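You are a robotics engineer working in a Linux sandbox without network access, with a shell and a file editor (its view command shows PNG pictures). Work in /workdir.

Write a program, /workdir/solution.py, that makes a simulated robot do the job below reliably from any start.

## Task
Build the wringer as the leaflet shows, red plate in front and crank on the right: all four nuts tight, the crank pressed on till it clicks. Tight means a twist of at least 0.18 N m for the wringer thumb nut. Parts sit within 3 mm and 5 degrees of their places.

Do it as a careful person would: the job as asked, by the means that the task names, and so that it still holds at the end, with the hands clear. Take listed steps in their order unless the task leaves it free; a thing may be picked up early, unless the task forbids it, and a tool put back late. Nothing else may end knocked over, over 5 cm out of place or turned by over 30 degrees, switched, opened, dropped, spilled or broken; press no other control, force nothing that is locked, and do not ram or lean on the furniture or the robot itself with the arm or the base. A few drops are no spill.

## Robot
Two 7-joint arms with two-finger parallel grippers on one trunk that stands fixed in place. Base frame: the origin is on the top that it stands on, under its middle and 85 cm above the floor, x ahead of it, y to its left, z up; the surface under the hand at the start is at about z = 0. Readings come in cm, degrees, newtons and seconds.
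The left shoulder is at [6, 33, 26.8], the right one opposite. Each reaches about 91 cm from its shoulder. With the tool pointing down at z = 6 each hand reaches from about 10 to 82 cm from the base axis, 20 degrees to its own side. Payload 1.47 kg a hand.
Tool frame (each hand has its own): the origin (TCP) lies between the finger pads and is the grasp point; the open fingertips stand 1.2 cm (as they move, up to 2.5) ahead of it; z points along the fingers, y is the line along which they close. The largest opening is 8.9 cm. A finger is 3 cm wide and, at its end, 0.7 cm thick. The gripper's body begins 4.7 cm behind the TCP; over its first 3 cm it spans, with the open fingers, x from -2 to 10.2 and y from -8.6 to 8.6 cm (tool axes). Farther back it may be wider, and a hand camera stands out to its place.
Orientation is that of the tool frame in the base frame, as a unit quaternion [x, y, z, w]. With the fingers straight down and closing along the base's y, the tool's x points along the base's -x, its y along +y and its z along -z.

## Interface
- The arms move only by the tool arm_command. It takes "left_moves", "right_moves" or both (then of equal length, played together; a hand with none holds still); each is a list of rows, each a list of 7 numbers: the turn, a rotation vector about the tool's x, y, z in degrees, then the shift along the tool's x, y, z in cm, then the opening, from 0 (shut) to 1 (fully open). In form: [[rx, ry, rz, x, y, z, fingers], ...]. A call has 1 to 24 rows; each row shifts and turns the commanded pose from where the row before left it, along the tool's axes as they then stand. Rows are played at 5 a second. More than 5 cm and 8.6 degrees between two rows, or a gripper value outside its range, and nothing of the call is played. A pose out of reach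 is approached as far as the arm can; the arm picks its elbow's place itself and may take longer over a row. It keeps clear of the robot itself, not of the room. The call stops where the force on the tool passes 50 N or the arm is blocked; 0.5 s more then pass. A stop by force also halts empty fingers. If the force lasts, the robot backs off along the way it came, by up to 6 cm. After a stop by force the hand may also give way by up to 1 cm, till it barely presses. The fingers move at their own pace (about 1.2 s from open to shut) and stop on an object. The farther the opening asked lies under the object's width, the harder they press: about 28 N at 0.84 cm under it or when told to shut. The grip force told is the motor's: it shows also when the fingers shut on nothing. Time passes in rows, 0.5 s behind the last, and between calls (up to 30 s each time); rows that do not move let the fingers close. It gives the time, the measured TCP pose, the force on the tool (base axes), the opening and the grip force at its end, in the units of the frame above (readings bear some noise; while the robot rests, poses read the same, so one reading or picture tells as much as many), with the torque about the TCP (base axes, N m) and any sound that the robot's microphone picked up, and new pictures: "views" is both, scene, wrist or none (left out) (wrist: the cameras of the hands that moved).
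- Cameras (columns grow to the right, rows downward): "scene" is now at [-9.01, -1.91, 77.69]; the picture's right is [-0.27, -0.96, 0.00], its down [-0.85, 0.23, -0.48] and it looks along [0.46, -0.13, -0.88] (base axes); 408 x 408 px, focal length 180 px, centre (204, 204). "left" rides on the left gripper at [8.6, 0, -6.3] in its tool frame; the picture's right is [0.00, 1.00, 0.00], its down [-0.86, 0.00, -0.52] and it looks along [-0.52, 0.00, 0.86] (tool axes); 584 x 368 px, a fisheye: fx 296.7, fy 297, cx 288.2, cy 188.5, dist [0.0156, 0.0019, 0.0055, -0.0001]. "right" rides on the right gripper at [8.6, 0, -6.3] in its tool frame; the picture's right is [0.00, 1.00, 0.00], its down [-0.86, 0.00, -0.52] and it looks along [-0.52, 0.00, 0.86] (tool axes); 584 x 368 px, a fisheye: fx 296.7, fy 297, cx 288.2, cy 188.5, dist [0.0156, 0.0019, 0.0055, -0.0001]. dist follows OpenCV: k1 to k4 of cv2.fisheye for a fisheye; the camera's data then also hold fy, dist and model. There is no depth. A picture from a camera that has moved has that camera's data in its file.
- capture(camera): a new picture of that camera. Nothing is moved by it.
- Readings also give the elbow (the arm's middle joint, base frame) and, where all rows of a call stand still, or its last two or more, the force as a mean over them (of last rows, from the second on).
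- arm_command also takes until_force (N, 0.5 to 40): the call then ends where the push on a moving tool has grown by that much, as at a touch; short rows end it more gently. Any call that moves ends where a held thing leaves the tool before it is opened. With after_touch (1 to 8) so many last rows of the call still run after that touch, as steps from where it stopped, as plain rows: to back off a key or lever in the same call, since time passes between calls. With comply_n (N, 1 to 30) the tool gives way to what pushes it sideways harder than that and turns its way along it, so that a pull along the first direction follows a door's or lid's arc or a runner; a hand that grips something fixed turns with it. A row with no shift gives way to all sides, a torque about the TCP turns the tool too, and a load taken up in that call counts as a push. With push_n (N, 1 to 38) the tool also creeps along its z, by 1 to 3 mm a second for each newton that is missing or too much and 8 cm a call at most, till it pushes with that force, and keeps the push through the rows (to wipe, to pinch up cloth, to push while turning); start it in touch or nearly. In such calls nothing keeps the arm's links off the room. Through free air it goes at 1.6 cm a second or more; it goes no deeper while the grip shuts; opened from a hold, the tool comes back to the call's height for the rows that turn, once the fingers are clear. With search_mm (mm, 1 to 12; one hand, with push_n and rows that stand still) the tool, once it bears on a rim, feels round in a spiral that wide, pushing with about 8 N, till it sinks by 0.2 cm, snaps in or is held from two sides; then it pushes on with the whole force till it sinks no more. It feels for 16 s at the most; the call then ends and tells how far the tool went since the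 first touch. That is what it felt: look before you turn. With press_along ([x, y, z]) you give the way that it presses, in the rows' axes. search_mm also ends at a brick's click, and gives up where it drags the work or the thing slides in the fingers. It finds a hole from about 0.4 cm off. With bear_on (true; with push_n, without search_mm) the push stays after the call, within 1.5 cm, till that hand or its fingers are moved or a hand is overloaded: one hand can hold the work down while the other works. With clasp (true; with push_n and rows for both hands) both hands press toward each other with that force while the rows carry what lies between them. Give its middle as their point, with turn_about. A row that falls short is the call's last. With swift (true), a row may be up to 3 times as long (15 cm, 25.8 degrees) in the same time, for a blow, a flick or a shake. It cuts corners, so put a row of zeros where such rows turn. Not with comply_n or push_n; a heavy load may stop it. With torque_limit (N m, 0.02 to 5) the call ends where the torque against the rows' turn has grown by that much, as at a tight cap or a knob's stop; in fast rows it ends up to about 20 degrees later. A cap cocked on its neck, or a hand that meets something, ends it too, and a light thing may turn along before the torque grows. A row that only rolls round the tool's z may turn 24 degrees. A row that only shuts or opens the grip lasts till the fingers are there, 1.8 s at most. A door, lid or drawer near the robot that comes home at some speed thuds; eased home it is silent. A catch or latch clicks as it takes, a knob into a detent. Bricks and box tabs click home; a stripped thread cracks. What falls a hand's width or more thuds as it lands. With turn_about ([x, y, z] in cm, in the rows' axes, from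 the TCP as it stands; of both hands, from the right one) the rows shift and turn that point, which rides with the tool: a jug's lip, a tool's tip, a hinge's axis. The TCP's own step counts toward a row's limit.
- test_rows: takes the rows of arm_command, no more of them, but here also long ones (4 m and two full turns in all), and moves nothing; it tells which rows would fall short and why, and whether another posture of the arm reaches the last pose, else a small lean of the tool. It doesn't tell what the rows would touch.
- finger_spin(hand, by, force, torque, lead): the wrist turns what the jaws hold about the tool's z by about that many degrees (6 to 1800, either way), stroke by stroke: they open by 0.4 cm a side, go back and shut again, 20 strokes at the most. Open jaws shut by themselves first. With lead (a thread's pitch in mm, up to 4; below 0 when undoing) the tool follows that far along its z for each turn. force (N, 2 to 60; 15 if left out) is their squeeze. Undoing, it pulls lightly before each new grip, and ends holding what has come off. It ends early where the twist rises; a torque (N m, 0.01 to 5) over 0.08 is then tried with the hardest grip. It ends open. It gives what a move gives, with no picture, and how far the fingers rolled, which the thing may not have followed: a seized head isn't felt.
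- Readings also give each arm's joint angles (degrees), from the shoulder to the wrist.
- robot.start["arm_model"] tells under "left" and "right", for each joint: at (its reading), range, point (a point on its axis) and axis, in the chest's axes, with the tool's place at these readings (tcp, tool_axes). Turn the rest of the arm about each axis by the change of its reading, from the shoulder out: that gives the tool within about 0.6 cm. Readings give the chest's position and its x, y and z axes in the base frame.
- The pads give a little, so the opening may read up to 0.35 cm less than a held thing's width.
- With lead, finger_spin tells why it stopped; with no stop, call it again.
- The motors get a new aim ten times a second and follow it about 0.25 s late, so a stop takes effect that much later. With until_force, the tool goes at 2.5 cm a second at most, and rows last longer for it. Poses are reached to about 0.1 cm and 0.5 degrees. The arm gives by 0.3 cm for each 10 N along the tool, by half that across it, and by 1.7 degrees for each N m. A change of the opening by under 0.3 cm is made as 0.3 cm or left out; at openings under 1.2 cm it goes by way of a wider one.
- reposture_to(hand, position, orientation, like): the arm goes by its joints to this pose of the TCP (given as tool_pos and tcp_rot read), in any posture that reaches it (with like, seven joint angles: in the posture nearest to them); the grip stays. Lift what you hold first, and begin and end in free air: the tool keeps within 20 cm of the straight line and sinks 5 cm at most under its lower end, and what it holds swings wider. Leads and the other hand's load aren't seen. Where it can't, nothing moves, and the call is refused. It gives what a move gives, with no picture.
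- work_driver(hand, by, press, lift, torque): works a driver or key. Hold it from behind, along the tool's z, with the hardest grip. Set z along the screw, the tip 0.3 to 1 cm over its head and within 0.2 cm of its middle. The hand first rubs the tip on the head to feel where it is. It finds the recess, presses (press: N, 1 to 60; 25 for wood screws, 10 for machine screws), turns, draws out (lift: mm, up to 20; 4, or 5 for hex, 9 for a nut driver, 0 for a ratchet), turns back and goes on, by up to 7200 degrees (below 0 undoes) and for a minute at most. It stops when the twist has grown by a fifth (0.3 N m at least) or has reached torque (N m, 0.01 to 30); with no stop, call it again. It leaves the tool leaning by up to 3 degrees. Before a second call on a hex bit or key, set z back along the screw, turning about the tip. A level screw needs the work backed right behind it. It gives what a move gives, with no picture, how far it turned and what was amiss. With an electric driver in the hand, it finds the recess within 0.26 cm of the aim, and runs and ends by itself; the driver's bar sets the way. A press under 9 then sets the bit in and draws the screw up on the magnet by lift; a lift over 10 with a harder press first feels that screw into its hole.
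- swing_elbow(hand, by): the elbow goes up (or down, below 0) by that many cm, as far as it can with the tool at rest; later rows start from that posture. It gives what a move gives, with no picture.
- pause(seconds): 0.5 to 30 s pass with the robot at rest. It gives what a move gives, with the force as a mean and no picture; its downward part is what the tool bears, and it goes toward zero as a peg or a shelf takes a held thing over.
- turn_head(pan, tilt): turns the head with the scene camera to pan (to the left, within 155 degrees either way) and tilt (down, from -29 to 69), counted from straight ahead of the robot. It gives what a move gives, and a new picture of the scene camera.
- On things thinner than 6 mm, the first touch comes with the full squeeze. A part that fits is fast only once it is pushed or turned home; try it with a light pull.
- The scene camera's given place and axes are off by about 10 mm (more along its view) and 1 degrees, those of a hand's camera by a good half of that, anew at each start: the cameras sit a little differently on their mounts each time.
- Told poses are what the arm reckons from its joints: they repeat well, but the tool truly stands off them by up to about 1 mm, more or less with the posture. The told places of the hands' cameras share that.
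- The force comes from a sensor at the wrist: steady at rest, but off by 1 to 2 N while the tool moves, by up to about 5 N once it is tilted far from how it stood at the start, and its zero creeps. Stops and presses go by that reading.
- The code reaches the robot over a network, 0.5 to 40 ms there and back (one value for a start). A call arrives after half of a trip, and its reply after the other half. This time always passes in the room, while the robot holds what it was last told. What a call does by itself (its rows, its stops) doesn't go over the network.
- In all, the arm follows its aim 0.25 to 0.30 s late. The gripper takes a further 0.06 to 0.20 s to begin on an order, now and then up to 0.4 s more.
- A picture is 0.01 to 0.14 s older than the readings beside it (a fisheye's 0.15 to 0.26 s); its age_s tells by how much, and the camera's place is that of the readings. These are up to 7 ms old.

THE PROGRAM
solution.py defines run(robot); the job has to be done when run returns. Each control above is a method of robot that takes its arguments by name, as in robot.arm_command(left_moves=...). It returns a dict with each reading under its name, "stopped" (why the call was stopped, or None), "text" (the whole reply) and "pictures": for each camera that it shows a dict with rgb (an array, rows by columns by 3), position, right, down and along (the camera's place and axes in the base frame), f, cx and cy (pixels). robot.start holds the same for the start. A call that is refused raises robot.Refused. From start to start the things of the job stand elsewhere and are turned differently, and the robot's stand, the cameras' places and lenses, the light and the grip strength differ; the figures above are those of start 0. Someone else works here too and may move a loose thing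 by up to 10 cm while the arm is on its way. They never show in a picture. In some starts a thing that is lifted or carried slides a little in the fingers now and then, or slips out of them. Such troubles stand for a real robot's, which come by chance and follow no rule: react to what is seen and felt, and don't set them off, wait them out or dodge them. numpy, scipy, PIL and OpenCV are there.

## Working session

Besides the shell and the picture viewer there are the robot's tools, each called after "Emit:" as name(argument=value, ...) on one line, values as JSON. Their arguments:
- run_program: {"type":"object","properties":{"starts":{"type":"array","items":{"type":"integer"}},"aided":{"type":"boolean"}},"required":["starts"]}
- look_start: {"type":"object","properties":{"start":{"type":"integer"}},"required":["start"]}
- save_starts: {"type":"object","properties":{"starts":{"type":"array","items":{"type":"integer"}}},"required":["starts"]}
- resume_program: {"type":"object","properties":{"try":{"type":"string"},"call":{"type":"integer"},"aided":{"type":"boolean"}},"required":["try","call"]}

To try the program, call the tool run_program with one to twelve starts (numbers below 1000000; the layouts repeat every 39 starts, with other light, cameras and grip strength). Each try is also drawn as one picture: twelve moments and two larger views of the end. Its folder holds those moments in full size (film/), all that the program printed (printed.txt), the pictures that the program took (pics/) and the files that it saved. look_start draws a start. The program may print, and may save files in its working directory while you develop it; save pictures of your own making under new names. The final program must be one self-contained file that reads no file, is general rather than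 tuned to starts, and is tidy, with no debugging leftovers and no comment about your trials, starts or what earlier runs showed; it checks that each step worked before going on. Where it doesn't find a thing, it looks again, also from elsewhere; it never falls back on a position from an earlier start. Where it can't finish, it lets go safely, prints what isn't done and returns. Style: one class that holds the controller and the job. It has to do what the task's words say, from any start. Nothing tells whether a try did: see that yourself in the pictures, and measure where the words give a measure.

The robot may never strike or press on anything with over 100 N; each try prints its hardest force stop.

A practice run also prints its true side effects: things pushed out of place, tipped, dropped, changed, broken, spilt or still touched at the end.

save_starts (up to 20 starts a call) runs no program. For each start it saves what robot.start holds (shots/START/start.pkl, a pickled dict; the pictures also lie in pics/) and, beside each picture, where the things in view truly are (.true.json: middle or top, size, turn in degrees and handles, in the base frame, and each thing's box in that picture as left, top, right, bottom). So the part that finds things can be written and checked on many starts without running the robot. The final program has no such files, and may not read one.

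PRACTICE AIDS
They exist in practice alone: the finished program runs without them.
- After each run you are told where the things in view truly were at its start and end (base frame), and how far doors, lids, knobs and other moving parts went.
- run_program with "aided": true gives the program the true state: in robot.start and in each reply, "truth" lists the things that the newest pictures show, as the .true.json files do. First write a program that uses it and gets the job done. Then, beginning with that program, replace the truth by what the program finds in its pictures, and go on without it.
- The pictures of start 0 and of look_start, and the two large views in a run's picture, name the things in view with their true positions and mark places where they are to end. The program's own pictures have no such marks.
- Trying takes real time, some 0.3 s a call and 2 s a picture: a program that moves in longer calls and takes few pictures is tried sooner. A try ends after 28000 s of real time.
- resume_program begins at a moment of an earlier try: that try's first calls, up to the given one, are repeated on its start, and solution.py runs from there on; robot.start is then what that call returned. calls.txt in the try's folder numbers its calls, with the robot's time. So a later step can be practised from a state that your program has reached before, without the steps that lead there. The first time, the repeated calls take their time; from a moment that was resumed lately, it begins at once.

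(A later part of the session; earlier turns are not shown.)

```bash
cd /workdir; ls; wc -l src/*; cat src/a_head* src/a_init*
```

```text
ba1.py
base.py
col.py
d_left.npy
d_right.npy
dbg.py
dev.py
e1.py
e2.py
e3.py
e4.py
ed.py
geo.py
ik.py
lg.py
m1.py
m2.py
meas.py
mk.py
pics
runs
shots
show.py
solution.py
src
src_old1
src_old2
src_old3
st.py
start0
sv.py
t1.py
t10.py
t11.py
t12.py
t13.py
t14.py
t15.py
t16.py
t17.py
t18.py
t19.py
t2.py
t20.py
t21.py
t3.py
t4.py
t5.py
t6.py
t7.py
t8.py
t9.py
tab.py
v
x1.py
x2.py
x3.py
x4.py
x5.py
x6.py
  185 src/a_head.py
   20 src/a_init.py
  257 src/b_vision.py
  155 src/c_search.py
  223 src/d_motion.py
  498 src/e_job.py
 1338 total
"""Builds the table wringer with two arms. Lengths are in cm, angles in degrees, forces in N."""
from contextlib import suppress
from itertools import product
from types import SimpleNamespace

import cv2
import numpy as np
from scipy.ndimage import gaussian_filter1d, maximum_filter
from scipy.optimize import least_squares
from scipy.spatial.transform import Rotation

X, Y, Z = np.eye(3)
HANDS = ("left", "right")
SIDE = {"left": 1, "right": -1}
OTHER = {"left": "right", "right": "left"}


def frame(at=(0, 0, 0), x=0, y=0, z=0):
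    """A pose: turned about x, then y, then z, and put at a point."""
    pose = np.eye(4)
    pose[:3, :3] = Rotation.from_euler("xyz", [x, y, z], degrees=True).as_matrix()
    pose[:3, 3] = at
    return pose


def tool_at(at, yaw, lean=0):
    """A tool pose with the fingers down. At yaw 180 the camera is on the far side; a lean lifts it."""
    return frame(at, y=180 + lean, z=yaw)


def inverse(pose):
    return np.linalg.inv(pose)


def shifted(pose, by):
    return frame(by) @ pose


def carried(pose, points):
    return np.asarray(points, float) @ pose[:3, :3].T + pose[:3, 3]


def turn(rotvec):
    return Rotation.from_rotvec(rotvec, degrees=True).as_matrix()


def rotvec_of(pose):
    return Rotation.from_matrix(pose[:3, :3]).as_rotvec(degrees=True)


def yaw_of(pose):
    """How far a pose's y axis is turned about the vertical, from 0 to 360."""
    return np.degrees(np.arctan2(-pose[0, 1], pose[1, 1])) % 360


def tilt_of(pose):
    return np.degrees(np.arccos(np.clip(pose[2, 2], -1, 1)))


def apart(a, b):
    """The level distance between two poses."""
    return np.linalg.norm(a[:2, 3] - b[:2, 3])


def ramp(value, low, high):
    return np.clip((value - low) / (high - low), 0, 1)


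def points_of(name, pose):
    return carried(pose, SHAPES[name].points)


def middle_of(name, pose):
    return carried(pose, SHAPES[name].middle)


def box(at, size, tint=None):
    """A solid of a shape. Only solids with a tint are looked for in pictures."""
    return SimpleNamespace(round=False, pose=frame(at), half=np.array(size) / 2, tint=tint)


def rod(at, radius, length, tint=None, along_y=False, taper=0.0):
    return SimpleNamespace(round=True, pose=frame(at, x=90 * along_y), tint=tint, taper=taper,
                           half=np.array([radius, radius, length / 2]))


def shape(solids, holes=(), bore=0.455, rest=0.0, tilts=(0,)):
    """Solids (the main one first), the holes in their top, the height of their origin in a tray, and the
    tilts about x at which they may lie after a fall."""
    points = [np.zeros((0, 3))]
    for solid in solids:
        grid = np.stack(np.meshgrid(*[np.linspace(-h, h, 3 + 2 * int(h / 0.7)) for h in solid.half]), -1).reshape(-1, 3)
        if solid.round:
            grid[:, :2] /= np.maximum(1, np.hypot(*grid[:, :2].T) / solid.half[0])[:, None]
        points.append(carried(solid.pose, grid))
    return SimpleNamespace(solids=solids, holes=np.reshape(holes, (-1, 3)), bore=bore, rest=rest, tilts=tilts,
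                           points=np.concatenate(points), middle=solids[0].pose[:3, 3] if solids else None)


def roller(tint, drive):
    solids = [rod((0, 0, 0), 1.89, 18.7, tint, True), rod((0, 0, 0), 0.86, 20.72, "metal", True),
              rod((0, -drive / 2, 0), 0.47, 25.55 + drive, "metal", True)]
    collar = [rod((0, -13.65, 0), 0.77, 0.5, "metal", True)]
    return shape(solids + collar * (drive > 0), rest=2.11)


# Every part is described as it sits in the finished wringer: x to the back, y to the left, z up.
POST_X, POST_Y, POST_TOP = 2.6, 11.5, 15.6
POSTS = [(x, y) for x in (-POST_X, POST_X) for y in (-POST_Y, POST_Y)]
SHAPES = {
    "bed": shape([box((0, 0, 1.03), (10.94, 26.94, 1.86), "green"), box((-4.45, 0, 2), (1.42, 11.05, 0.08), "red")]
                 + [rod((x, y, 7.95), 0.4, 11.9) for x, y in POSTS]
                 + [rod((x, y, 14.7), 0.4, 1.56, "metal") for x, y in POSTS]
                 + [rod((x, y, 15.62), 0.3, 0.02, "metal") for x, y in POSTS]),
    "pan": shape([box((0, 0, 1.1), (5.62, 18.02, 0.1), "white"), box((0, 0, 1.1), (5.2, 17.56, 0.1), "white"),
                  box((0, 0, 0.5), (5.3, 17.7, 1.0))]),
    "block": shape([box((0, 0, 1.96), (7.55, 1.97, 3.92), "copper")], [(-2.6, 0, 3.92), (2.6, 0, 3.92)],
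                   tilts=(0, 30, 60, 90)),
    "black roller": roller("black", 0),
    "cream roller": roller("cream", 2.7),
    "plate": shape([box((0, 0, 0.5), (7.55, 2, 1), "steel")], [(-2.6, 0, 1), (2.6, 0, 1)], tilts=(0, 30, 60, 90)),
    "spring": shape([rod((0, 0, 1.15), 0.79, 1.97, "blue")], [(0, 0, 2.14)], 0.47, tilts=(0, 45, 90)),
    "bridge": shape([box((0, 0, 0.38), (2.75, 21, 0.76), "green"), box((0, 0, 1.5), (1.35, 8.9, 1.76), "green")]
                    + [box((0, y, 0.4), (7.55, 2.15, 0.8), "green") for y in (-POST_Y, POST_Y)],
                    [(x, y, 0.8) for x, y in POSTS]),
    "nut": shape([rod((0, 0, 0.99), 1.3, 0.83, "brass"), rod((0, 0, 0.3), 0.7, 0.6, "metal")], [(0, 0, 1.41)], 0.38,
                 tilts=(0, 45, 90, 135, 180)),
    "crank": shape([rod((0, -1.03, 0), 1.05, 2.06, "green", True), box((-3, -0.38, 0), (4.4, 0.76, 1.22), "green"),
                    rod((-5.9, -0.38, 0), 1.0, 0.76, "green", True),
                    rod((-5.9, -2.87, 0), 0.88, 4.2, "red", True, 0.2)], rest=1.12, tilts=(0, -45, -90, -135, 180)),
    "stub": shape([rod((0, 0.25, 0), 0.77, 0.5, "metal", True), rod((0, -0.68, 0), 0.48, 1.36, "metal", True),
                   rod((0, -1.55, 0), 0.38, 0.1, "metal", True), rod((0, 1, 0), 0.44, 1, None, True)]),
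    "hole": shape([], [(0, 0, 0)]),
    "nut hole": shape([], [(0, 0, 0)], 0.38),
}
TRAY_FLOOR = 0.4
SCATTER = np.r_[np.zeros((1, 6)), np.random.default_rng(0).normal(size=(2999, 6))]

WIDEST = 8.88
CAMERA = frame((8.6, 0, -6.3), x=-31.1, z=90)
SAFE_HEIGHT = 24.0
SURVEY = [(180, 10, 31), (135, 0, 28), (90, 0, 28), (90, 22, 23), (180, -15, 28), (180, 15, 23),
          (225, 0, 26), (270, 15, 24), (270, 0, 29)]
NEAREST, FARTHEST = 8.0, 62.0
SHOULDERS = {"left": np.array([6.0, 33.0, 26.8]), "right": np.array([6.0, -33.0, 26.8])}
WRIST, REACH = np.array([0, 0, -24.7]), (17.5, 68.0)
HOME = {"left": [37.0, 46.0, 32.0], "right": [33.0, -60.0, 32.0]}
HOME_JOINTS = [0, -32, 0, 135, 0, 66, 0]
LEANING_JOINTS = [5, 10, 0, 115, 80, 60, -130]


def holding(width, tip, along=0.0):
    """How a part is held for building: its width there, and where the fingertips are on it."""
    return SimpleNamespace(width=width, tip=tip, along=along)


HOLDS = {
    "pan": holding(5.6, 0.55, 1.0),
    "block": holding(7.6, 2.5),
    "black roller": holding(3.78, -1.3, 1.5),
    "cream roller": holding(3.78, -1.3, 1.5),
    "plate": holding(7.6, 0.25),
    "spring": holding(1.65, 0.6),
    "bridge": holding(2.8, 0.2, 3.0),
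    "nut": holding(2.6, 0.6),
    "crank": holding(2.17, -0.65, 2.7),
}
LONG_PARTS = ("pan", "black roller", "cream roller", "bridge")
ROUND_PARTS = ("spring", "nut")
HOLED_PARTS = ("block", "plate", "nut")
CROSSWISE = [POSTS[i] for i in (0, 3, 1, 2)]
STEPS = ([("pan", (0, 0, 2.08))]
         + [("block", (0, y, 2.05)) for y in (POST_Y, -POST_Y)] + [("black roller", (0, 0, 5.45))]
         + [("block", (0, y, 5.98)) for y in (POST_Y, -POST_Y)] + [("cream roller", (0, 0, 9.37))]
         + [("plate", (0, y, 9.9)) for y in (POST_Y, -POST_Y)]
         + [("spring", (x, y, 10.9)) for x, y in POSTS] + [("bridge", (0, 0, 13.1))]
         + [("nut", (x, y, 13.88)) for x, y in CROSSWISE] + [("crank", (0, -13.9, 9.33))])
POST_STEP, THREAD_START = 13.8, 14.7
LOWEST_HELD_BLOCK = 7.0
PITCH_MM, TWIST, NUT_YAW = 1.25, 0.28, 225
LEAST_SPIN = 1500
STUB_LENGTH = 1.6
OPEN_SPACE, EASEL_FOOT, EASEL_SLOPE = (13.5, 12.0, 10.5), 54.8, 0.36
STEEPEST_LEAN = 70
NUDGES = [np.zeros(3)] + [turn(angle * Z) @ X for angle in (90, 270, 30, 210, 150, 330)]


class WringerBuilder:
    """The controller and the job. A step that goes wrong raises RuntimeError and is tried again."""

    def __init__(self, robot):
        self.robot = robot
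        self.troubles = (RuntimeError, robot.Refused)
        self.readings = dict(robot.start)
        self.opening = {hand: min(1.0, self.gap(hand) / WIDEST) for hand in HANDS}
        self.mount = {hand: np.zeros(7) for hand in HANDS}
        self.balance = {}
        self.bed = None
        self.loose = []
        self.built = []
        self.grip = None
        self.held = None
        self.failed_grips = []
        self.last_seen = None
```

```bash
cd /workdir; cat src/b_vision.py src/c_search.py
```

```text
    # ---------------------------------------------------------------- pictures

    def make_view(self, hand, picture, tool, gap):
        view = SimpleNamespace(
            hand=hand, told=tool @ CAMERA, tool=tool, fingers=self.finger_solids(tool, gap), tints={},
            focal=np.array([picture["f"], picture["fy"]]), centre=np.array([picture["cx"], picture["cy"]]),
            lens=np.array(picture["dist"]), raw=np.asarray(picture["rgb"], np.float32))
        if hand not in self.balance:
            self.balance[hand] = self.grey_balance(view.raw)
        gains, view.wood = self.balance[hand]
        view.image = view.raw * gains
        view.size = np.array(view.raw.shape[1::-1])
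        self.mount_view(view, self.mount[hand])
        return view

    @staticmethod
    def mount_view(view, mount):
        """Corrects the told camera pose by a turn and a shift on its mount and a lift."""
        view.axes = view.told[:3, :3] @ turn(mount[:3])
        view.eye = carried(view.told, mount[3:6]) + mount[6] * Z

    @staticmethod
    def grey_balance(image):
        """Channel gains that make the trays grey, and how red the table's wood then is."""
        rgb = cv2.blur(image, (7, 7)).reshape(-1, 3) + 5
        rgb = rgb[(rgb.min(1) > 50) & (rgb.max(1) < 240)]
        chroma = np.log(rgb[:, :2] / rgb[:, 1:])

        def commonest(values):
            counts, us, vs = np.histogram2d(*values.T, bins=80, range=[[-0.8, 0.8]] * 2)
            i, j = np.unravel_index(cv2.GaussianBlur(counts, (0, 0), 1).argmax(), counts.shape)
            return np.array([us[i], vs[j]]) + 0.01

        first = commonest(chroma)
        second = commonest(chroma[(np.abs(chroma - first).sum(1) > 0.3) & (chroma[:, 0] > -0.2)])
        grey, wood = sorted((first, second), key=sum)
        gains = np.exp([-grey[0], 0, grey[1]])
        return (gains / gains.mean()).astype(np.float32), np.clip(wood[0] - grey[0], 0.15, 0.3)

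    @staticmethod
    def project(view, points):
        q = (np.asarray(points, float) - view.eye) @ view.axes
        off = np.hypot(q[..., 0], q[..., 1]) + 1e-12
        angle = np.arctan2(off, q[..., 2])
        bent = angle * np.polyval([*view.lens[::-1], 1], angle ** 2)
        return q[..., :2] * (bent / off)[..., None] * view.focal + view.centre

    @staticmethod
    def in_picture(view, pixels, margin=3):
        return ((pixels >= margin) & (pixels <= view.size - 1 - margin)).all(-1)

    @staticmethod
    def sample(image, pixels):
        pixels = pixels.astype(np.float32)
        return cv2.remap(image, pixels[..., 0], pixels[..., 1], cv2.INTER_LINEAR, borderMode=cv2.BORDER_REPLICATE)

    @staticmethod
    def tint_map(view, tint):
        """How much each pixel looks like a material, from 0 to 1."""
        if tint not in view.tints:
            rgb = cv2.GaussianBlur(view.image, (0, 0), 1.0) + 5
            a, b = np.log(rgb[..., 0] / rgb[..., 1]), np.log(rgb[..., 1] / rgb[..., 2])
            level = rgb.mean(2)
            light = np.log(level / np.median(level[view.size[1] // 4:, view.size[0] // 4:-view.size[0] // 4]))
            dull = ramp(np.abs(a) + np.abs(b), 0.4, 0.25)
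            glare = ramp(view.raw.max(2), 235, 252)
            view.tints[tint] = {
                "green": lambda: ramp(a, -0.08, -0.2) * ramp(b, -0.1, 0.02),
                "blue": lambda: ramp(b, -0.15, -0.3),
                "red": lambda: ramp(a - b, 0.15, 0.35) * ramp(a, 0.25, 0.4),
                "copper": lambda: (np.maximum(ramp(a / view.wood, 1.2, 1.45), glare) * ramp(b - 0.5 * a, 0.05, 0.2)
                                   * ramp(b - 2 * a, 0.35, 0.15)),
                "brass": lambda: np.maximum(ramp(b - 1.7 * a, 0.08, 0.2) * ramp(a, -0.12, -0.04), glare),
                "steel": lambda: np.maximum(dull, glare),
                "black": lambda: dull * ramp(light, -0.1, -0.5),
                "white": lambda: dull * ramp(light, 0.1, 0.35),
                "cream": lambda: dull * ramp(light, 0.1, 0.35),
            }[tint]().astype(np.float32)
        return view.tints[tint]

    # ---------------------------------------------------------------- shapes in pictures

    @staticmethod
    def tip_reach(gap):
        """How far the fingertips stand ahead of the TCP at this opening."""
        return 2.53 - 0.024 * (gap - 1.7) ** 2

    def finger_solids(self, tool, gap):
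        tip = self.tip_reach(gap)
        pieces = ((3.0, 0.7, 0.0, 1.2), (3.0, 1.4, 1.2, 3.6), (2.8, 2.6, 3.6, 4.8), (2.0, 4.2, 4.8, 8.0))
        return [(tool, box((0, side * (gap + thick) / 2, tip - (near + far) / 2), (width, thick, far - near)))
                for side in (-1, 1) for width, thick, near, far in pieces]

    @staticmethod
    def solids_of(things):
        return [(thing.pose, solid) for thing in things for solid in SHAPES[thing.name].solids]

    @staticmethod
    def hidden(eye, points, solids, grow):
        """Which of the points lie behind or within the solids, each grown by a margin."""
        out = np.zeros(len(points), bool)
        for pose, solid in solids:
            local = inverse(pose @ solid.pose)
            start, half = carried(local, eye), np.maximum(solid.half + grow, 1e-3)
            way = carried(local, points) - start
            way[np.abs(way) < 1e-9] = 1e-9
            ends = np.stack([(-half - start) / way, (half - start) / way])
            enter, leave = ends.min(0), ends.max(0)
            if solid.round:
                square = (way[:, :2] ** 2).sum(1)
                middle = -(way[:, :2] @ start[:2]) / square
                room = middle ** 2 - (start[:2] @ start[:2] - half[0] ** 2) / square
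                chord = np.where(room > 0, np.sqrt(np.abs(room)), -1e9)
                enter[:, 0], leave[:, 0] = middle - chord, middle + chord
            out |= np.maximum(enter.max(1), 0) < np.minimum(leave.min(1), 1)
        return out

    @staticmethod
    def outline(name, eye, step):
        """Points along a shape's edges as seen from the eye (its own frame), their directions, and
        a label: the number of the solid, or -1 on a hole's rim."""
        points, tangents, labels = [], [], []

        def line(pose, a, b, label):
            count = max(2, int(np.linalg.norm(b - a) / step))
            points.append(carried(pose, a + np.outer((np.arange(count) + 0.5) / count, b - a)))
            tangents.append(np.tile(pose[:3, :3] @ (b - a) / np.linalg.norm(b - a), (count, 1)))
            labels.append(np.full(count, label))

        def ring(pose, height, radius, label):
            angle = np.linspace(0, 2 * np.pi, max(16, int(7 * radius / step)), endpoint=False)
            spokes = np.outer(np.cos(angle), X) + np.outer(np.sin(angle), Y)
            points.append(carried(pose, radius * spokes + height * Z))
            tangents.append(np.cross(Z, spokes) @ pose[:3, :3].T)
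            labels.append(np.full(len(angle), label))

        part = SHAPES[name]
        for label, solid in enumerate(part.solids):
            half = solid.half
            if solid.tint and solid.round:
                seen_from = carried(inverse(solid.pose), eye)
                graze = np.arccos(min(1, half[0] / np.hypot(*seen_from[:2])))
                low, high = half[0] - solid.taper, half[0] + solid.taper
                for angle in np.arctan2(seen_from[1], seen_from[0]) + np.array([-graze, graze]):
                    spoke = np.cos(angle) * X + np.sin(angle) * Y
                    line(solid.pose, low * spoke - half[2] * Z, high * spoke + half[2] * Z, label)
                ring(solid.pose, -half[2], low, label)
                ring(solid.pose, half[2], high, label)
            elif solid.tint:
                for axis in np.flatnonzero(half > 0.2):
                    for u, v in ((-1, -1), (-1, 1), (1, -1), (1, 1)):
                        corner = half * np.roll([1, u, v], axis)
                        line(solid.pose, corner * np.roll([-1, 1, 1], axis), corner, label)
        for hole in part.holes:
            ring(frame(hole), 0, part.bore, -1)
            if part.solids:
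                ring(frame(hole * [1, 1, 0], x=180), 0, part.bore, -1)
        return np.concatenate(points), np.concatenate(tangents), np.concatenate(labels)

    def trace(self, view, name, pose, nearby, around):
        """The part of a shape's outline that a picture shows, and how it moves across itself when the
        pose changes to each of the nearby ones."""
        eye = carried(inverse(pose), view.eye)
        local, tangents, labels = self.outline(name, eye, 3.5 * np.linalg.norm(eye) / view.focal[0])
        points = carried(pose, local)
        facing = ~self.hidden(view.eye, points, [(pose, solid) for solid in SHAPES[name].solids], -0.03)
        keep = facing & self.in_picture(view, self.project(view, points))
        keep &= ~self.hidden(view.eye, points, view.fingers, 0.12)
        keep &= ~self.hidden(view.eye, points, self.solids_of(around), -0.03)
        local, tangents, labels, pixels = local[keep], tangents[keep], labels[keep], self.project(view, points[keep])
        along = self.project(view, carried(pose, local + 0.01 * tangents)) - pixels
        along /= np.linalg.norm(along, axis=1, keepdims=True) + 1e-12
        slopes = [((self.project(view, carried(other, local)) - pixels) * along[:, ::-1]) @ [-1, 1] for other in nearby]
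        return SimpleNamespace(view=view, pixels=pixels, along=along, is_hole=labels < 0, slopes=np.transpose(slopes),
                               groups=2 * labels + (np.abs(tangents[:, 1]) > 0.9), share=keep.sum() / max(1, facing.sum()))

    def edge_profiles(self, trace, reach):
        """The contrast across each outline point, at half-pixel offsets. Changes of hue count more
        than changes of light, and a hole's rim has to be dark inside."""
        offsets, along = np.arange(-reach - 3, reach + 3.1, 0.5), trace.along[:, None]
        grid = trace.pixels[:, None] + offsets[:, None] * along[..., ::-1] * [-1, 1]
        colours = sum(self.sample(trace.view.image, grid + s * along) for s in (-1.1, 0, 1.1)) / 3
        slope = gaussian_filter1d(colours, 1.6, axis=1, order=1) * 2
        base = gaussian_filter1d(colours, 3, axis=1) + 10
        base /= np.linalg.norm(base, axis=2, keepdims=True)
        light = (slope * base).sum(2)
        hue = (slope ** 2).sum(2) - light ** 2
        contrast = np.where(trace.is_hole[:, None], np.maximum(light, 0), np.sqrt(light ** 2 + 4 * np.abs(hue)))
        contrast /= np.linalg.norm(colours, axis=2).mean(1, keepdims=True) + 40
        left, middle, right = contrast[:, 4:-6], contrast[:, 5:-5], contrast[:, 6:-4]
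        peak = (middle >= left) & (middle > right)
        where = offsets[5:-5] + 0.25 * (right - left) / np.maximum(2 * middle - left - right, 1e-9) * peak
        return where, middle * peak

    def fit(self, views, name, start, spread, around=(), axes=np.eye(3), pivot=None):
        """Moves a shape from a start pose till its outline lies on the pictures' edges. The spread
        tells how far it may shift along and turn about the given axes."""
        pivot = start[:3, 3] if pivot is None else pivot
        spread = np.array(spread, float)

        def moved(change):
            pose = start.copy()
            spin = turn(axes @ change[3:])
            pose[:3, :3] = spin @ start[:3, :3]
            pose[:3, 3] = pivot + spin @ (start[:3, 3] - pivot) + axes @ change[:3]
            return pose

        change = np.zeros(6)
        found = SimpleNamespace(name=name, pose=start, change=change, edges=0.0, evidence=0.0, holes=0.0, tint=0.0, seen=0.0)
        for scatter in (1.0, 0.5, 0, 0):
            nearby = [moved(change + 0.01 * unit) for unit in np.eye(6)]
            traces = [self.trace(view, name, moved(change), nearby, around) for view in views]
            traces = [trace for trace in traces if len(trace.pixels) >= 8]
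            if not traces:
                return found
            slopes = np.concatenate([trace.slopes for trace in traces]) / 0.01
            is_hole = np.concatenate([trace.is_hole for trace in traces])
            trials = SCATTER[:1 + int(scatter * 2999)] * spread * scatter
            offsets = trials @ slopes.T
            reach = min(np.ceil(np.percentile(np.abs(offsets[:300]), 98)), 25) + 3
            where, strength = map(np.concatenate, zip(*[self.edge_profiles(trace, reach) for trace in traces]))
            rows, worth = np.arange(len(slopes)), np.where(is_hole, 4, 1)
            support = gaussian_filter1d(np.sqrt(ramp(strength, 0.012, 0.15)), 2.5, axis=1, mode="constant") * 6
            columns = np.clip(np.round(2 * offsets).astype(int) + where.shape[1] // 2, 0, where.shape[1] - 1)
            step = trials[(support[rows, columns] @ worth - (((change + trials) / spread) ** 2).sum(1)).argmax()]
            for trust in (1.6, 1.1, 0.8, 0.6, 0.6):
                miss = where - (slopes @ step)[:, None]
                best = (np.sqrt(strength) * np.exp(-0.25 * (miss / trust) ** 2)).argmax(1)
                miss, sharp = miss[rows, best], strength[rows, best]
                weight = ramp(sharp, 0.01, 0.06) * worth / (1 + (miss / trust) ** 2) ** 2
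                normal = slopes.T @ (slopes * weight[:, None]) + np.diag(spread ** -2)
                step = step + np.linalg.solve(normal, slopes.T @ (weight * miss) - (change + step) / spread ** 2)
            change = change + step
        met = (np.abs(miss) < 1.2) * ramp(sharp, 0.012, 0.03)
        groups = np.concatenate([trace.groups for trace in traces])
        found.pose, found.change = moved(change), change
        found.seen = sum(trace.share for trace in traces) / len(views)
        found.edges = np.average(met, weights=(groups[:, None] == groups).sum(1) ** -0.6)
        found.evidence = ((np.abs(miss) < 1.0) * ramp(sharp, 0.02, 0.07) - 0.35).sum()
        found.holes = met[is_hole].mean() if is_hole.any() else 0.0
        found.tint = self.tint_share(views, name, found.pose, around)
        return found

    def tint_share(self, views, name, pose, around):
        """The share of a shape's pictures that has the colour it should have (of its worst colour)."""
        spots = np.stack(np.meshgrid(*[np.linspace(-0.65, 0.65, 4)] * 3), -1).reshape(-1, 3)
        values = {}
        for view, solid in product(views, SHAPES[name].solids):
            if solid.tint not in (None, "metal"):
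                points = carried(pose @ solid.pose, spots * solid.half)
                pixels = self.project(view, points)
                keep = self.in_picture(view, pixels)
                keep &= ~self.hidden(view.eye, points, view.fingers + self.solids_of(around), 0.05)
                if keep.sum() > 5:
                    seen = self.sample(self.tint_map(view, solid.tint), pixels[keep][None])[0]
                    values.setdefault(solid.tint, []).extend(seen)
        return min((np.mean(v) for v in values.values()), default=0.0)

    # ---------------------------------------------------------------- finding things

    def flat_map(self, view, image, centre, height, span, step):
        """A picture laid out flat at a height around a centre, where it is seen, and its points."""
        ticks = np.arange(-span, span + step / 2, step)
        points = np.stack(np.broadcast_arrays(centre[0] + ticks[:, None], centre[1] + ticks, height), -1)
        pixels = self.project(view, points)
        return self.sample(image, pixels), self.in_picture(view, pixels), points

    def dark_spots(self, view, centre, height, span):
        """The points at a height that are darker than all around them, as a hole is."""
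        light, seen, points = self.flat_map(view, np.log(view.image.max(2) + 10), centre, height, span, 0.1)
        light = cv2.GaussianBlur(light, (0, 0), 1.2)
        rim = np.zeros((17, 17), np.uint8)
        cv2.circle(rim, (8, 8), 7, 1)
        depth = (cv2.erode(light, rim) - light) * seen
        peaks = (depth > 0.12) & (depth == maximum_filter(depth, 11))
        return points[peaks][np.argsort(-depth[peaks])][:60]

    def guess_by_holes(self, view, name, centre, span):
        holes = SHAPES[name].holes
        spots = self.dark_spots(view, centre, TRAY_FLOOR + holes[0, 2], span + 3) - holes[0, 2] * Z
        if len(holes) == 1:
            return [frame(spot) for spot in spots]
        return [frame((a + b) / 2, z=np.degrees(np.arctan2(b[1] - a[1], b[0] - a[0])))
                for i, a in enumerate(spots) for b in spots[:i] if abs(np.linalg.norm(a - b) - 2 * POST_X) < 0.45]

    def guess_by_colour(self, view, name, centre, span, around, floor=TRAY_FLOOR, tilt=0):
        """The poses at which a shape's plan matches the colours of the picture best."""
        part, step = SHAPES[name], 0.3
        lying = frame(x=tilt) @ frame(-part.middle)
        lying[2, 3] = floor + (-points_of(name, frame(x=tilt))[:, 2].min() if tilt else part.rest)
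        solids = [s for s in part.solids if s.tint not in (None, "metal")]
        size = int((np.abs(points_of(name, lying)[:, :2]).max() + 3) / step)
        ticks = np.arange(-size, size + 1) * step
        plan = np.stack(np.broadcast_arrays(ticks[:, None], ticks, -1.0), -1).reshape(-1, 3)
        layers = []
        for tint in sorted({s.tint for s in solids}):
            inner, outer = (self.hidden(1e4 * Z, plan, [(lying, s) for s in solids if s.tint == tint], grow)
                            .reshape(len(ticks), -1).astype(np.float32) for grow in (0, 1.2))
            colour, seen, points = self.flat_map(view, self.tint_map(view, tint), centre, middle_of(name, lying)[2],
                                                 span + size * step, step)
            seen &= colour > 0.1
            seen[seen] = ~self.hidden(view.eye, points[seen], view.fingers + self.solids_of(around), 0.15)
            layers.append((colour * seen, inner / inner.sum() - 0.6 * (outer - inner) / (outer - inner).sum()))
        yaws = np.zeros(1) if name in ROUND_PARTS else np.arange(0, 360, 5.0)
        scores = np.array([np.mean([cv2.matchTemplate(colour.astype(np.float32), cv2.warpAffine(
            kernel, cv2.getRotationMatrix2D((size, size), yaw, 1), kernel.shape), cv2.TM_CCORR)
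            for colour, kernel in layers], 0) for yaw in yaws])
        best = scores.max(0)
        peaks = np.argwhere((best > 0.25) & (best == maximum_filter(best, 7)))
        return [frame(points[i + size, j + size] * [1, 1, 0], z=yaws[scores[:, i, j].argmax()]) @ lying
                for i, j in sorted(peaks, key=lambda p: -best[tuple(p)])[:8]]

    def floor_under(self, view, name, pose):
        """The height of what a thing lies on: the grey of a tray around it, or the table's wood."""
        if name == "bed":
            return 0.0
        points = points_of(name, pose)
        outward = points[:, :2] - points[:, :2].mean(0)
        outward /= np.linalg.norm(outward, axis=1, keepdims=True) + 1e-9
        ring = np.c_[points[:, :2] + 1.2 * outward, np.zeros(len(points))]
        open_floor = ~self.hidden(view.eye, ring, [(pose, s) for s in SHAPES[name].solids] + view.fingers, 0.3)
        colour = self.sample(view.image, self.project(view, ring)[None])[0][open_floor] + 5
        wood = np.log(colour[:, 0] / colour[:, 2]) > 0.3
        return 0.0 if wood.sum() > 0.7 * len(wood) else TRAY_FLOOR

    def fit_standing(self, view, name, guess, spread, around=()):
        pose = guess.copy()
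        for _ in range(2):
            pose[2, 3] = self.floor_under(view, name, pose) + SHAPES[name].rest
            found = self.fit([view], name, pose, [spread, spread, 0.01, 0.1, 0.1, 2], around)
            if found.edges < 0.3:
                break
            pose, spread = found.pose.copy(), 0.25
        return found

    @staticmethod
    def convincing(found, seen=0.7, edges=0.64):
        holes = found.holes > 0.5 or found.name not in HOLED_PARTS
        tint = found.tint > 0.4 or found.tint > 0.1 and found.edges > 0.85
        return found.seen >= seen and found.edges > edges and tint and holes

    def search(self, view, name, centre, span, around=()):
        """All things of a kind that stand upright within a span of the centre, the clearest first."""
        if name in HOLED_PARTS:
            guesses, spread = self.guess_by_holes(view, name, centre, span), 0.15
        else:
            guesses, spread = self.guess_by_colour(view, name, centre, span, around), 0.3 if name == "spring" else 0.8
        if name == "cream roller":
            guesses += [pose @ frame(z=180) for pose in guesses]
        fits = [self.fit_standing(view, name, pose, spread, around) for pose in guesses
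                if NEAREST < pose[0, 3] < FARTHEST and self.tint_share([view], name, pose, around) > 0.1]
        things = []
        for found in sorted(filter(self.convincing, fits), key=lambda f: -f.edges):
            if all(apart(found.pose, other.pose) > 1.5 for other in things):
                things.append(found)
        return things

    def likely_poses(self, views, name, centre, span, around):
        """For each thing that has a part's colour and size and is not among those around, a few rough poses."""
        poses = [found.pose for view in views for found in self.search(view, name, centre, span, around)]
        tilts = (0, -90) if len(SHAPES[name].tilts) > 1 and name not in ROUND_PARTS else (0,)
        rough = [pose for view, floor, tilt in product(views, (0.2, 2.0), tilts)
                 for pose in self.guess_by_colour(view, name, centre, span, around, floor, tilt)]
        shares = np.array([self.tint_share(views, name, pose, around) for pose in rough])
        groups = []
        for pose in poses + [rough[i] for i in np.argsort(-shares) if shares[i] > 0.5]:
            middle = middle_of(name, pose)
            group = next((g for g in groups if np.linalg.norm((middle - middle_of(name, g[0]))[:2]) < 2.5), None)
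            if not group:
                groups += [[pose]] * bool(NEAREST < middle[0] < FARTHEST)
            elif len(group) < 5 and all(np.linalg.norm(middle - middle_of(name, other)) > 0.35 for other in group):
                group.append(pose)
        return groups

    def notch_evidence(self, views, pose):
        """How clearly the pictures show a block's notch where this pose has it: as a break in its even faces."""
        total = 0.0
        for view, (y, z, outward) in product(views, ((0, 3.92, Z), (1, 3.55, Y), (-1, 3.55, -Y))):
            points = carried(pose, [(x, y, z) for x in np.linspace(-1.2, 1.2, 17)])
            pixels, ray = self.project(view, points), view.eye - points[8]
            if self.in_picture(view, pixels).all():
                unevenness = np.log(self.sample(view.image, pixels[None])[0] + 10).std(0).mean()
                total += ramp(ray @ pose[:3, :3] @ outward / np.linalg.norm(ray), 0.3, 0.7) * (unevenness - 0.12)
        return total

    def identify(self, views, name, rough_poses, around):
        """Fits a part to the pictures at its rough poses, whichever way up it lies there."""
        part, sway = SHAPES[name], 4 if name in LONG_PARTS else 8

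        def fit(start, scale, tilting=1.0):
            spread = scale * np.array([0.3, 0.3, 0.5, sway * tilting, sway * tilting, sway])
            return self.fit(views, name, start, spread, around, pivot=middle_of(name, start))

        def lying(pose, tilt=0, yaw=0):
            heading = np.degrees(np.arctan2(pose[1, 0], pose[0, 0]))
            return frame(middle_of(name, pose), x=tilt, z=heading + yaw) @ frame(-part.middle)

        def merit(found):
            return found.evidence * ramp(found.tint, 0.0, 0.7)

        fits = sorted((fit(lying(rough, tilt, yaw), 1) for rough, tilt in product(rough_poses, part.tilts)
                       for yaw in range(0, 360, 30 if name in ROUND_PARTS and tilt % 180 else 180)), key=merit)
        best = max((fit(found.pose, scale) for found in fits[-5:] for scale in (1, 0.4)), key=merit)
        over = best.pose @ frame(2 * part.middle, x=180)
        if name == "block" and self.notch_evidence(views, over) > self.notch_evidence(views, best.pose):
            best.pose = over
        if name in ("plate", "spring") and tilt_of(best.pose) > 90:
            best.pose = over
        if tilt_of(best.pose) < 40:
            level = fit(fit(lying(best.pose), 1, 0.001).pose, 0.4, 0.001)
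            return level if merit(level) > 0.9 * merit(best) else best
        return best
```

```bash
cd /workdir; cat src/d_motion.py
```

```text
    # ---------------------------------------------------------------- moving

    def tool(self, hand):
        pose = frame(self.readings[f"{hand}_tool_pos"])
        pose[:3, :3] = Rotation.from_quat(self.readings[f"{hand}_tcp_rot"]).as_matrix()
        return pose

    def gap(self, hand):
        return self.readings[f"{hand}_finger_gap"]

    def force(self, hand):
        return np.array(self.readings[f"{hand}_force"])

    def note(self, reply):
        """Takes in a reply, and notices when the held part is gone."""
        self.readings.update({"heard": None, **reply})
        held = self.held
        if held and (self.gap(held.hand) < held.width - 0.5 or "left the tool" in (reply["stopped"] or "")):
            self.last_seen, self.held = self.tool(held.hand) @ held.pose, None
            raise RuntimeError(f"the {held.name} slipped out of the fingers")
        return reply

    def play(self, hand, steps, **options):
        """Plays turns and shifts in the tool's axes. Tells whether they ran to their end."""
        rows = [[*map(float, step), self.opening[hand]] for step in steps]
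        for first in range(0, len(rows), 24):
            if self.note(self.robot.arm_command(**{f"{hand}_moves": rows[first:first + 24]}, **options))["stopped"]:
                return False
        return True

    @staticmethod
    def wrist_roll(hand, pose):
        """About how far the last joint is from the middle of its range at a pose, and the arm's heading."""
        reach = pose[:3, 3] - SHOULDERS[hand]
        heading = np.degrees(np.arctan2(reach[1], reach[0]))
        return (yaw_of(pose) - heading) % 360 - 180, heading

    @staticmethod
    def strain(hand, pose):
        """By how much the wrist would be too near to the shoulder or too far from it, at a pose or over it."""
        wrists = [carried(shifted(pose, lift * Z), WRIST) for lift in (0, max(0, SAFE_HEIGHT - pose[2, 3]))]
        away = np.linalg.norm(wrists - SHOULDERS[hand], axis=1)
        return max(0, REACH[0] - away.min(), away.max() - REACH[1])

    def steps_along(self, hand, poses, stride):
        """Short steps through the poses. The tool turns about the vertical the way that the wrist allows."""
        path = [poses[0]]
        for a, b in zip(poses, poses[1:]):
            swing = sum(self.wrist_roll(hand, b)) - sum(self.wrist_roll(hand, a))
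            swing -= 360 * np.sign(swing) * (abs(swing) > 335)
            lean = rotvec_of(inverse(a) @ frame(z=-swing) @ b)
            count = int(max(np.linalg.norm(b[:3, 3] - a[:3, 3]) / stride, (abs(swing) + np.linalg.norm(lean)) / 8)) + 1
            for share in np.arange(1, count + 1) / count:
                pose = frame(a[:3, 3] + share * (b[:3, 3] - a[:3, 3]), z=share * swing)
                pose[:3, :3] = pose[:3, :3] @ a[:3, :3] @ turn(share * lean)
                path.append(pose)
        return [np.r_[rotvec_of(step), step[:3, 3]] for step in (inverse(a) @ b for a, b in zip(path, path[1:]))]

    def glide(self, hand, *goals, stride=3.5, **options):
        return self.play(hand, self.steps_along(hand, [self.tool(hand), *goals], stride), **options)

    def shift(self, hand, by, stride=3.5, **options):
        return self.glide(hand, shifted(self.tool(hand), by), stride=stride, **options)

    def sink(self, hand, height, stride, limit):
        """Goes straight down to a height, or till it is pushed back with the limit."""
        return self.shift(hand, (height - self.tool(hand)[2, 3]) * Z, stride, until_force=limit)

    def rise(self, hand, height=SAFE_HEIGHT):
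        if self.tool(hand)[2, 3] < height - 0.5:
            self.shift(hand, (height - self.tool(hand)[2, 3]) * Z)

    def settle(self, hand, goal, tolerance=0.05):
        """Trims the pose till it reads as the goal."""
        for _ in range(4):
            error = inverse(self.tool(hand)) @ goal
            if np.linalg.norm(error[:3, 3]) < tolerance and np.linalg.norm(rotvec_of(error)) < 7 * tolerance:
                break
            if not self.glide(hand, goal, stride=0.4, until_force=5):
                break

    def approach(self, hand, goal, tolerance=0.05):
        """Goes gently to a pose that should be free."""
        if not self.glide(hand, goal, stride=0.5, until_force=7):
            raise RuntimeError(f"the {hand} hand met something on its way")
        self.settle(hand, goal, tolerance)
        error = inverse(self.tool(hand)) @ goal
        if np.linalg.norm(error[:3, 3]) > 1 or np.linalg.norm(rotvec_of(error)) > 4:
            raise RuntimeError(f"the {hand} hand could not reach its goal")

    def travel(self, hand, goal):
        """Goes to a pose by way of a height that clears the posts, with the other arm out of the way.
        An arm with a twisted wrist goes home first."""
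        other, joints = OTHER[hand], self.readings[f"{hand}_joint angles"]
        if apart(self.tool(other), goal) < 35 or self.tool(other)[1, 3] * SIDE[other] < 25:
            self.go_home(other)
        if abs(joints[4]) > 55 or joints[5] < 15:
            self.go_home(hand)
        here = self.tool(hand)
        height = max(SAFE_HEIGHT, min(here[2, 3], goal[2, 3]))
        ways = [shifted(pose, max(0, height - pose[2, 3]) * Z) for pose in (here, goal)]
        if not self.glide(hand, *ways):
            raise RuntimeError(f"the {hand} arm was stopped")
        if goal[2, 3] < height:
            self.approach(hand, goal, 0.3)

    def reposture(self, hand, goal, joints):
        """Goes through free air to a pose, into the posture that is nearest to the joint angles."""
        try:
            self.note(self.robot.reposture_to(hand=hand, position=goal[:3, 3].tolist(), like=joints,
                                              orientation=Rotation.from_matrix(goal[:3, :3]).as_quat().tolist()))
        except self.robot.Refused:
            self.say("refused", None, hand, goal[:3, 3])
            self.glide(hand, goal)

    def go_home(self, hand):
        """Takes an arm to its own side, into a posture with the elbow up."""
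        if apart(self.tool(hand), frame(HOME[hand])) > 1 or self.tool(hand)[2, 3] < SAFE_HEIGHT:
            self.rise(hand, SAFE_HEIGHT + 6)
            self.reposture(hand, tool_at(HOME[hand], 180), HOME_JOINTS)

    def set_fingers(self, hand, width):
        self.opening[hand] = float(np.clip(width / WIDEST, 0, 1))
        self.play(hand, [np.zeros(6)])

    def see(self, hand):
        self.play(hand, np.zeros((2, 6)), views="wrist")
        return self.make_view(hand, self.readings["pictures"][hand], self.tool(hand), self.gap(hand))

    def look_at(self, hand, point, distance, yaw=180, lean=0):
        """A picture that has a point a little clear of its middle, away from the fingers."""
        pose = tool_at(point, yaw, lean)
        self.travel(hand, pose @ frame(-CAMERA[:3, 3] - distance * turn(-26 * Y) @ Z))
        return self.see(hand)

    # ---------------------------------------------------------------- taking stock

    def holes_in(self, view, centre):
        """The holes of the small parts around a centre: their places, pixels and true heights."""
        holes = []
        for name, kind in (("block", "hole"), ("plate", "hole"), ("nut", "nut hole")):
            for thing in self.search(view, name, centre, 22):
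                for hole in SHAPES[name].holes:
                    found = self.fit([view], kind, thing.pose @ frame(hole), [0.1, 0.1, 0.001, 0.01, 0.01, 0.01])
                    if found.holes > 0.65:
                        place = found.pose[:3, 3]
                        holes.append((place, self.project(view, place), TRAY_FLOOR + hole[2]))
        return holes

    def adjust_mount(self, hand, sightings, places, heights):
        """Finds the camera's true mount and the holes' places that agree best with all sightings."""
        def misses(unknown):
            points = unknown[7:].reshape(-1, 3)
            out = [unknown[:7] / [3, 3, 3, 3, 3, 3, 0.2], (points[:, 2] - heights) / 0.05]
            for view, numbers, pixels in sightings:
                self.mount_view(view, unknown[:7])
                out.append((self.project(view, points[numbers]) - pixels).ravel())
            return np.concatenate(out)

        unknown = np.r_[self.mount[hand], np.ravel(places)]
        for scale in (4.0, 0.6):
            unknown = least_squares(misses, unknown, loss="cauchy", f_scale=scale, max_nfev=40).x
        self.mount[hand] = unknown[:7]
        return list(unknown[7:].reshape(-1, 3)), np.median(np.abs(misses(unknown)[7 + len(places):]))

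    def small_parts(self, hand):
        """The middle of the parts with holes on a hand's side."""
        for x, y in product((36, 28, 44), (30, 55, 10)):
            centre = np.array([x, y * SIDE[hand], 1.0])
            view = self.look_at(hand, centre, 31, 180, 10)
            places = [found.pose[:3, 3] for name in HOLED_PARTS for found in self.search(view, name, centre, 18)]
            if len(places) >= 3:
                return np.mean(places, 0)
        raise RuntimeError(f"no small parts were found on the {hand}")

    def calibrate(self, hand):
        """Looks at the parts on a hand's side from several ways to learn how its camera really sits."""
        centre = self.small_parts(hand) - [1, 3 * SIDE[hand], 0]
        sightings, places, heights = [], [], []
        for yaw, lean, distance in SURVEY:
            view = self.look_at(hand, (*centre[:2], 1), distance, yaw, lean)
            numbers, pixels = [], []
            for place, pixel, height in self.holes_in(view, centre):
                away = [np.linalg.norm(place - p) + 10 * abs(height - h) for p, h in zip(places, heights)]
                if min(away, default=np.inf) > 2.4:
                    away.append(0)
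                    places.append(place)
                    heights.append(height)
                numbers.append(np.argmin(away))
                pixels.append(pixel)
            if numbers:
                sightings.append((view, np.array(numbers), np.array(pixels)))
                places, miss = self.adjust_mount(hand, sightings, places, heights)
                self.say("mount", None, hand, len(numbers), self.mount[hand], miss)
        return [view for view, _, _ in sightings]

    def take_stock(self, views, name, most):
        """The things of a kind that the pictures agree on best."""
        groups = []
        for view in views:
            centre = view.eye - view.axes[:, 2] * view.eye[2] / view.axes[2, 2]
            for found in self.search(view, name, centre, 26):
                group = next((g for g in groups if apart(g[0].pose, found.pose) < 0.8), None)
                group.append(found) if group else groups.append([found])
        groups.sort(key=lambda group: -sum(found.edges - 0.6 for found in group))
        return [max(group, key=lambda found: found.edges) for group in groups[:most] if len(group) > 1]

    def survey(self):
        for hand in HANDS:
            self.go_home(hand)
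        views = [view for hand in HANDS for view in self.calibrate(hand)]
        for name in HOLDS:
            self.loose += self.take_stock(views, name, sum(part == name for part, _ in STEPS))
        self.find_bed("right")

    def find_bed(self, hand):
        views = []
        for x, y, yaw in ((34, -10, 180), (34, -10, 110), (30, 0, 250), (30, -20, 180), (40, -10, 180)):
            views.append(self.look_at(hand, (x, y, 2), 33, yaw, 15))
            for self.bed in self.take_stock(views[-2:], "bed", 1) if len(views) > 1 else ():
                return
        raise RuntimeError("the bed was not found")
```

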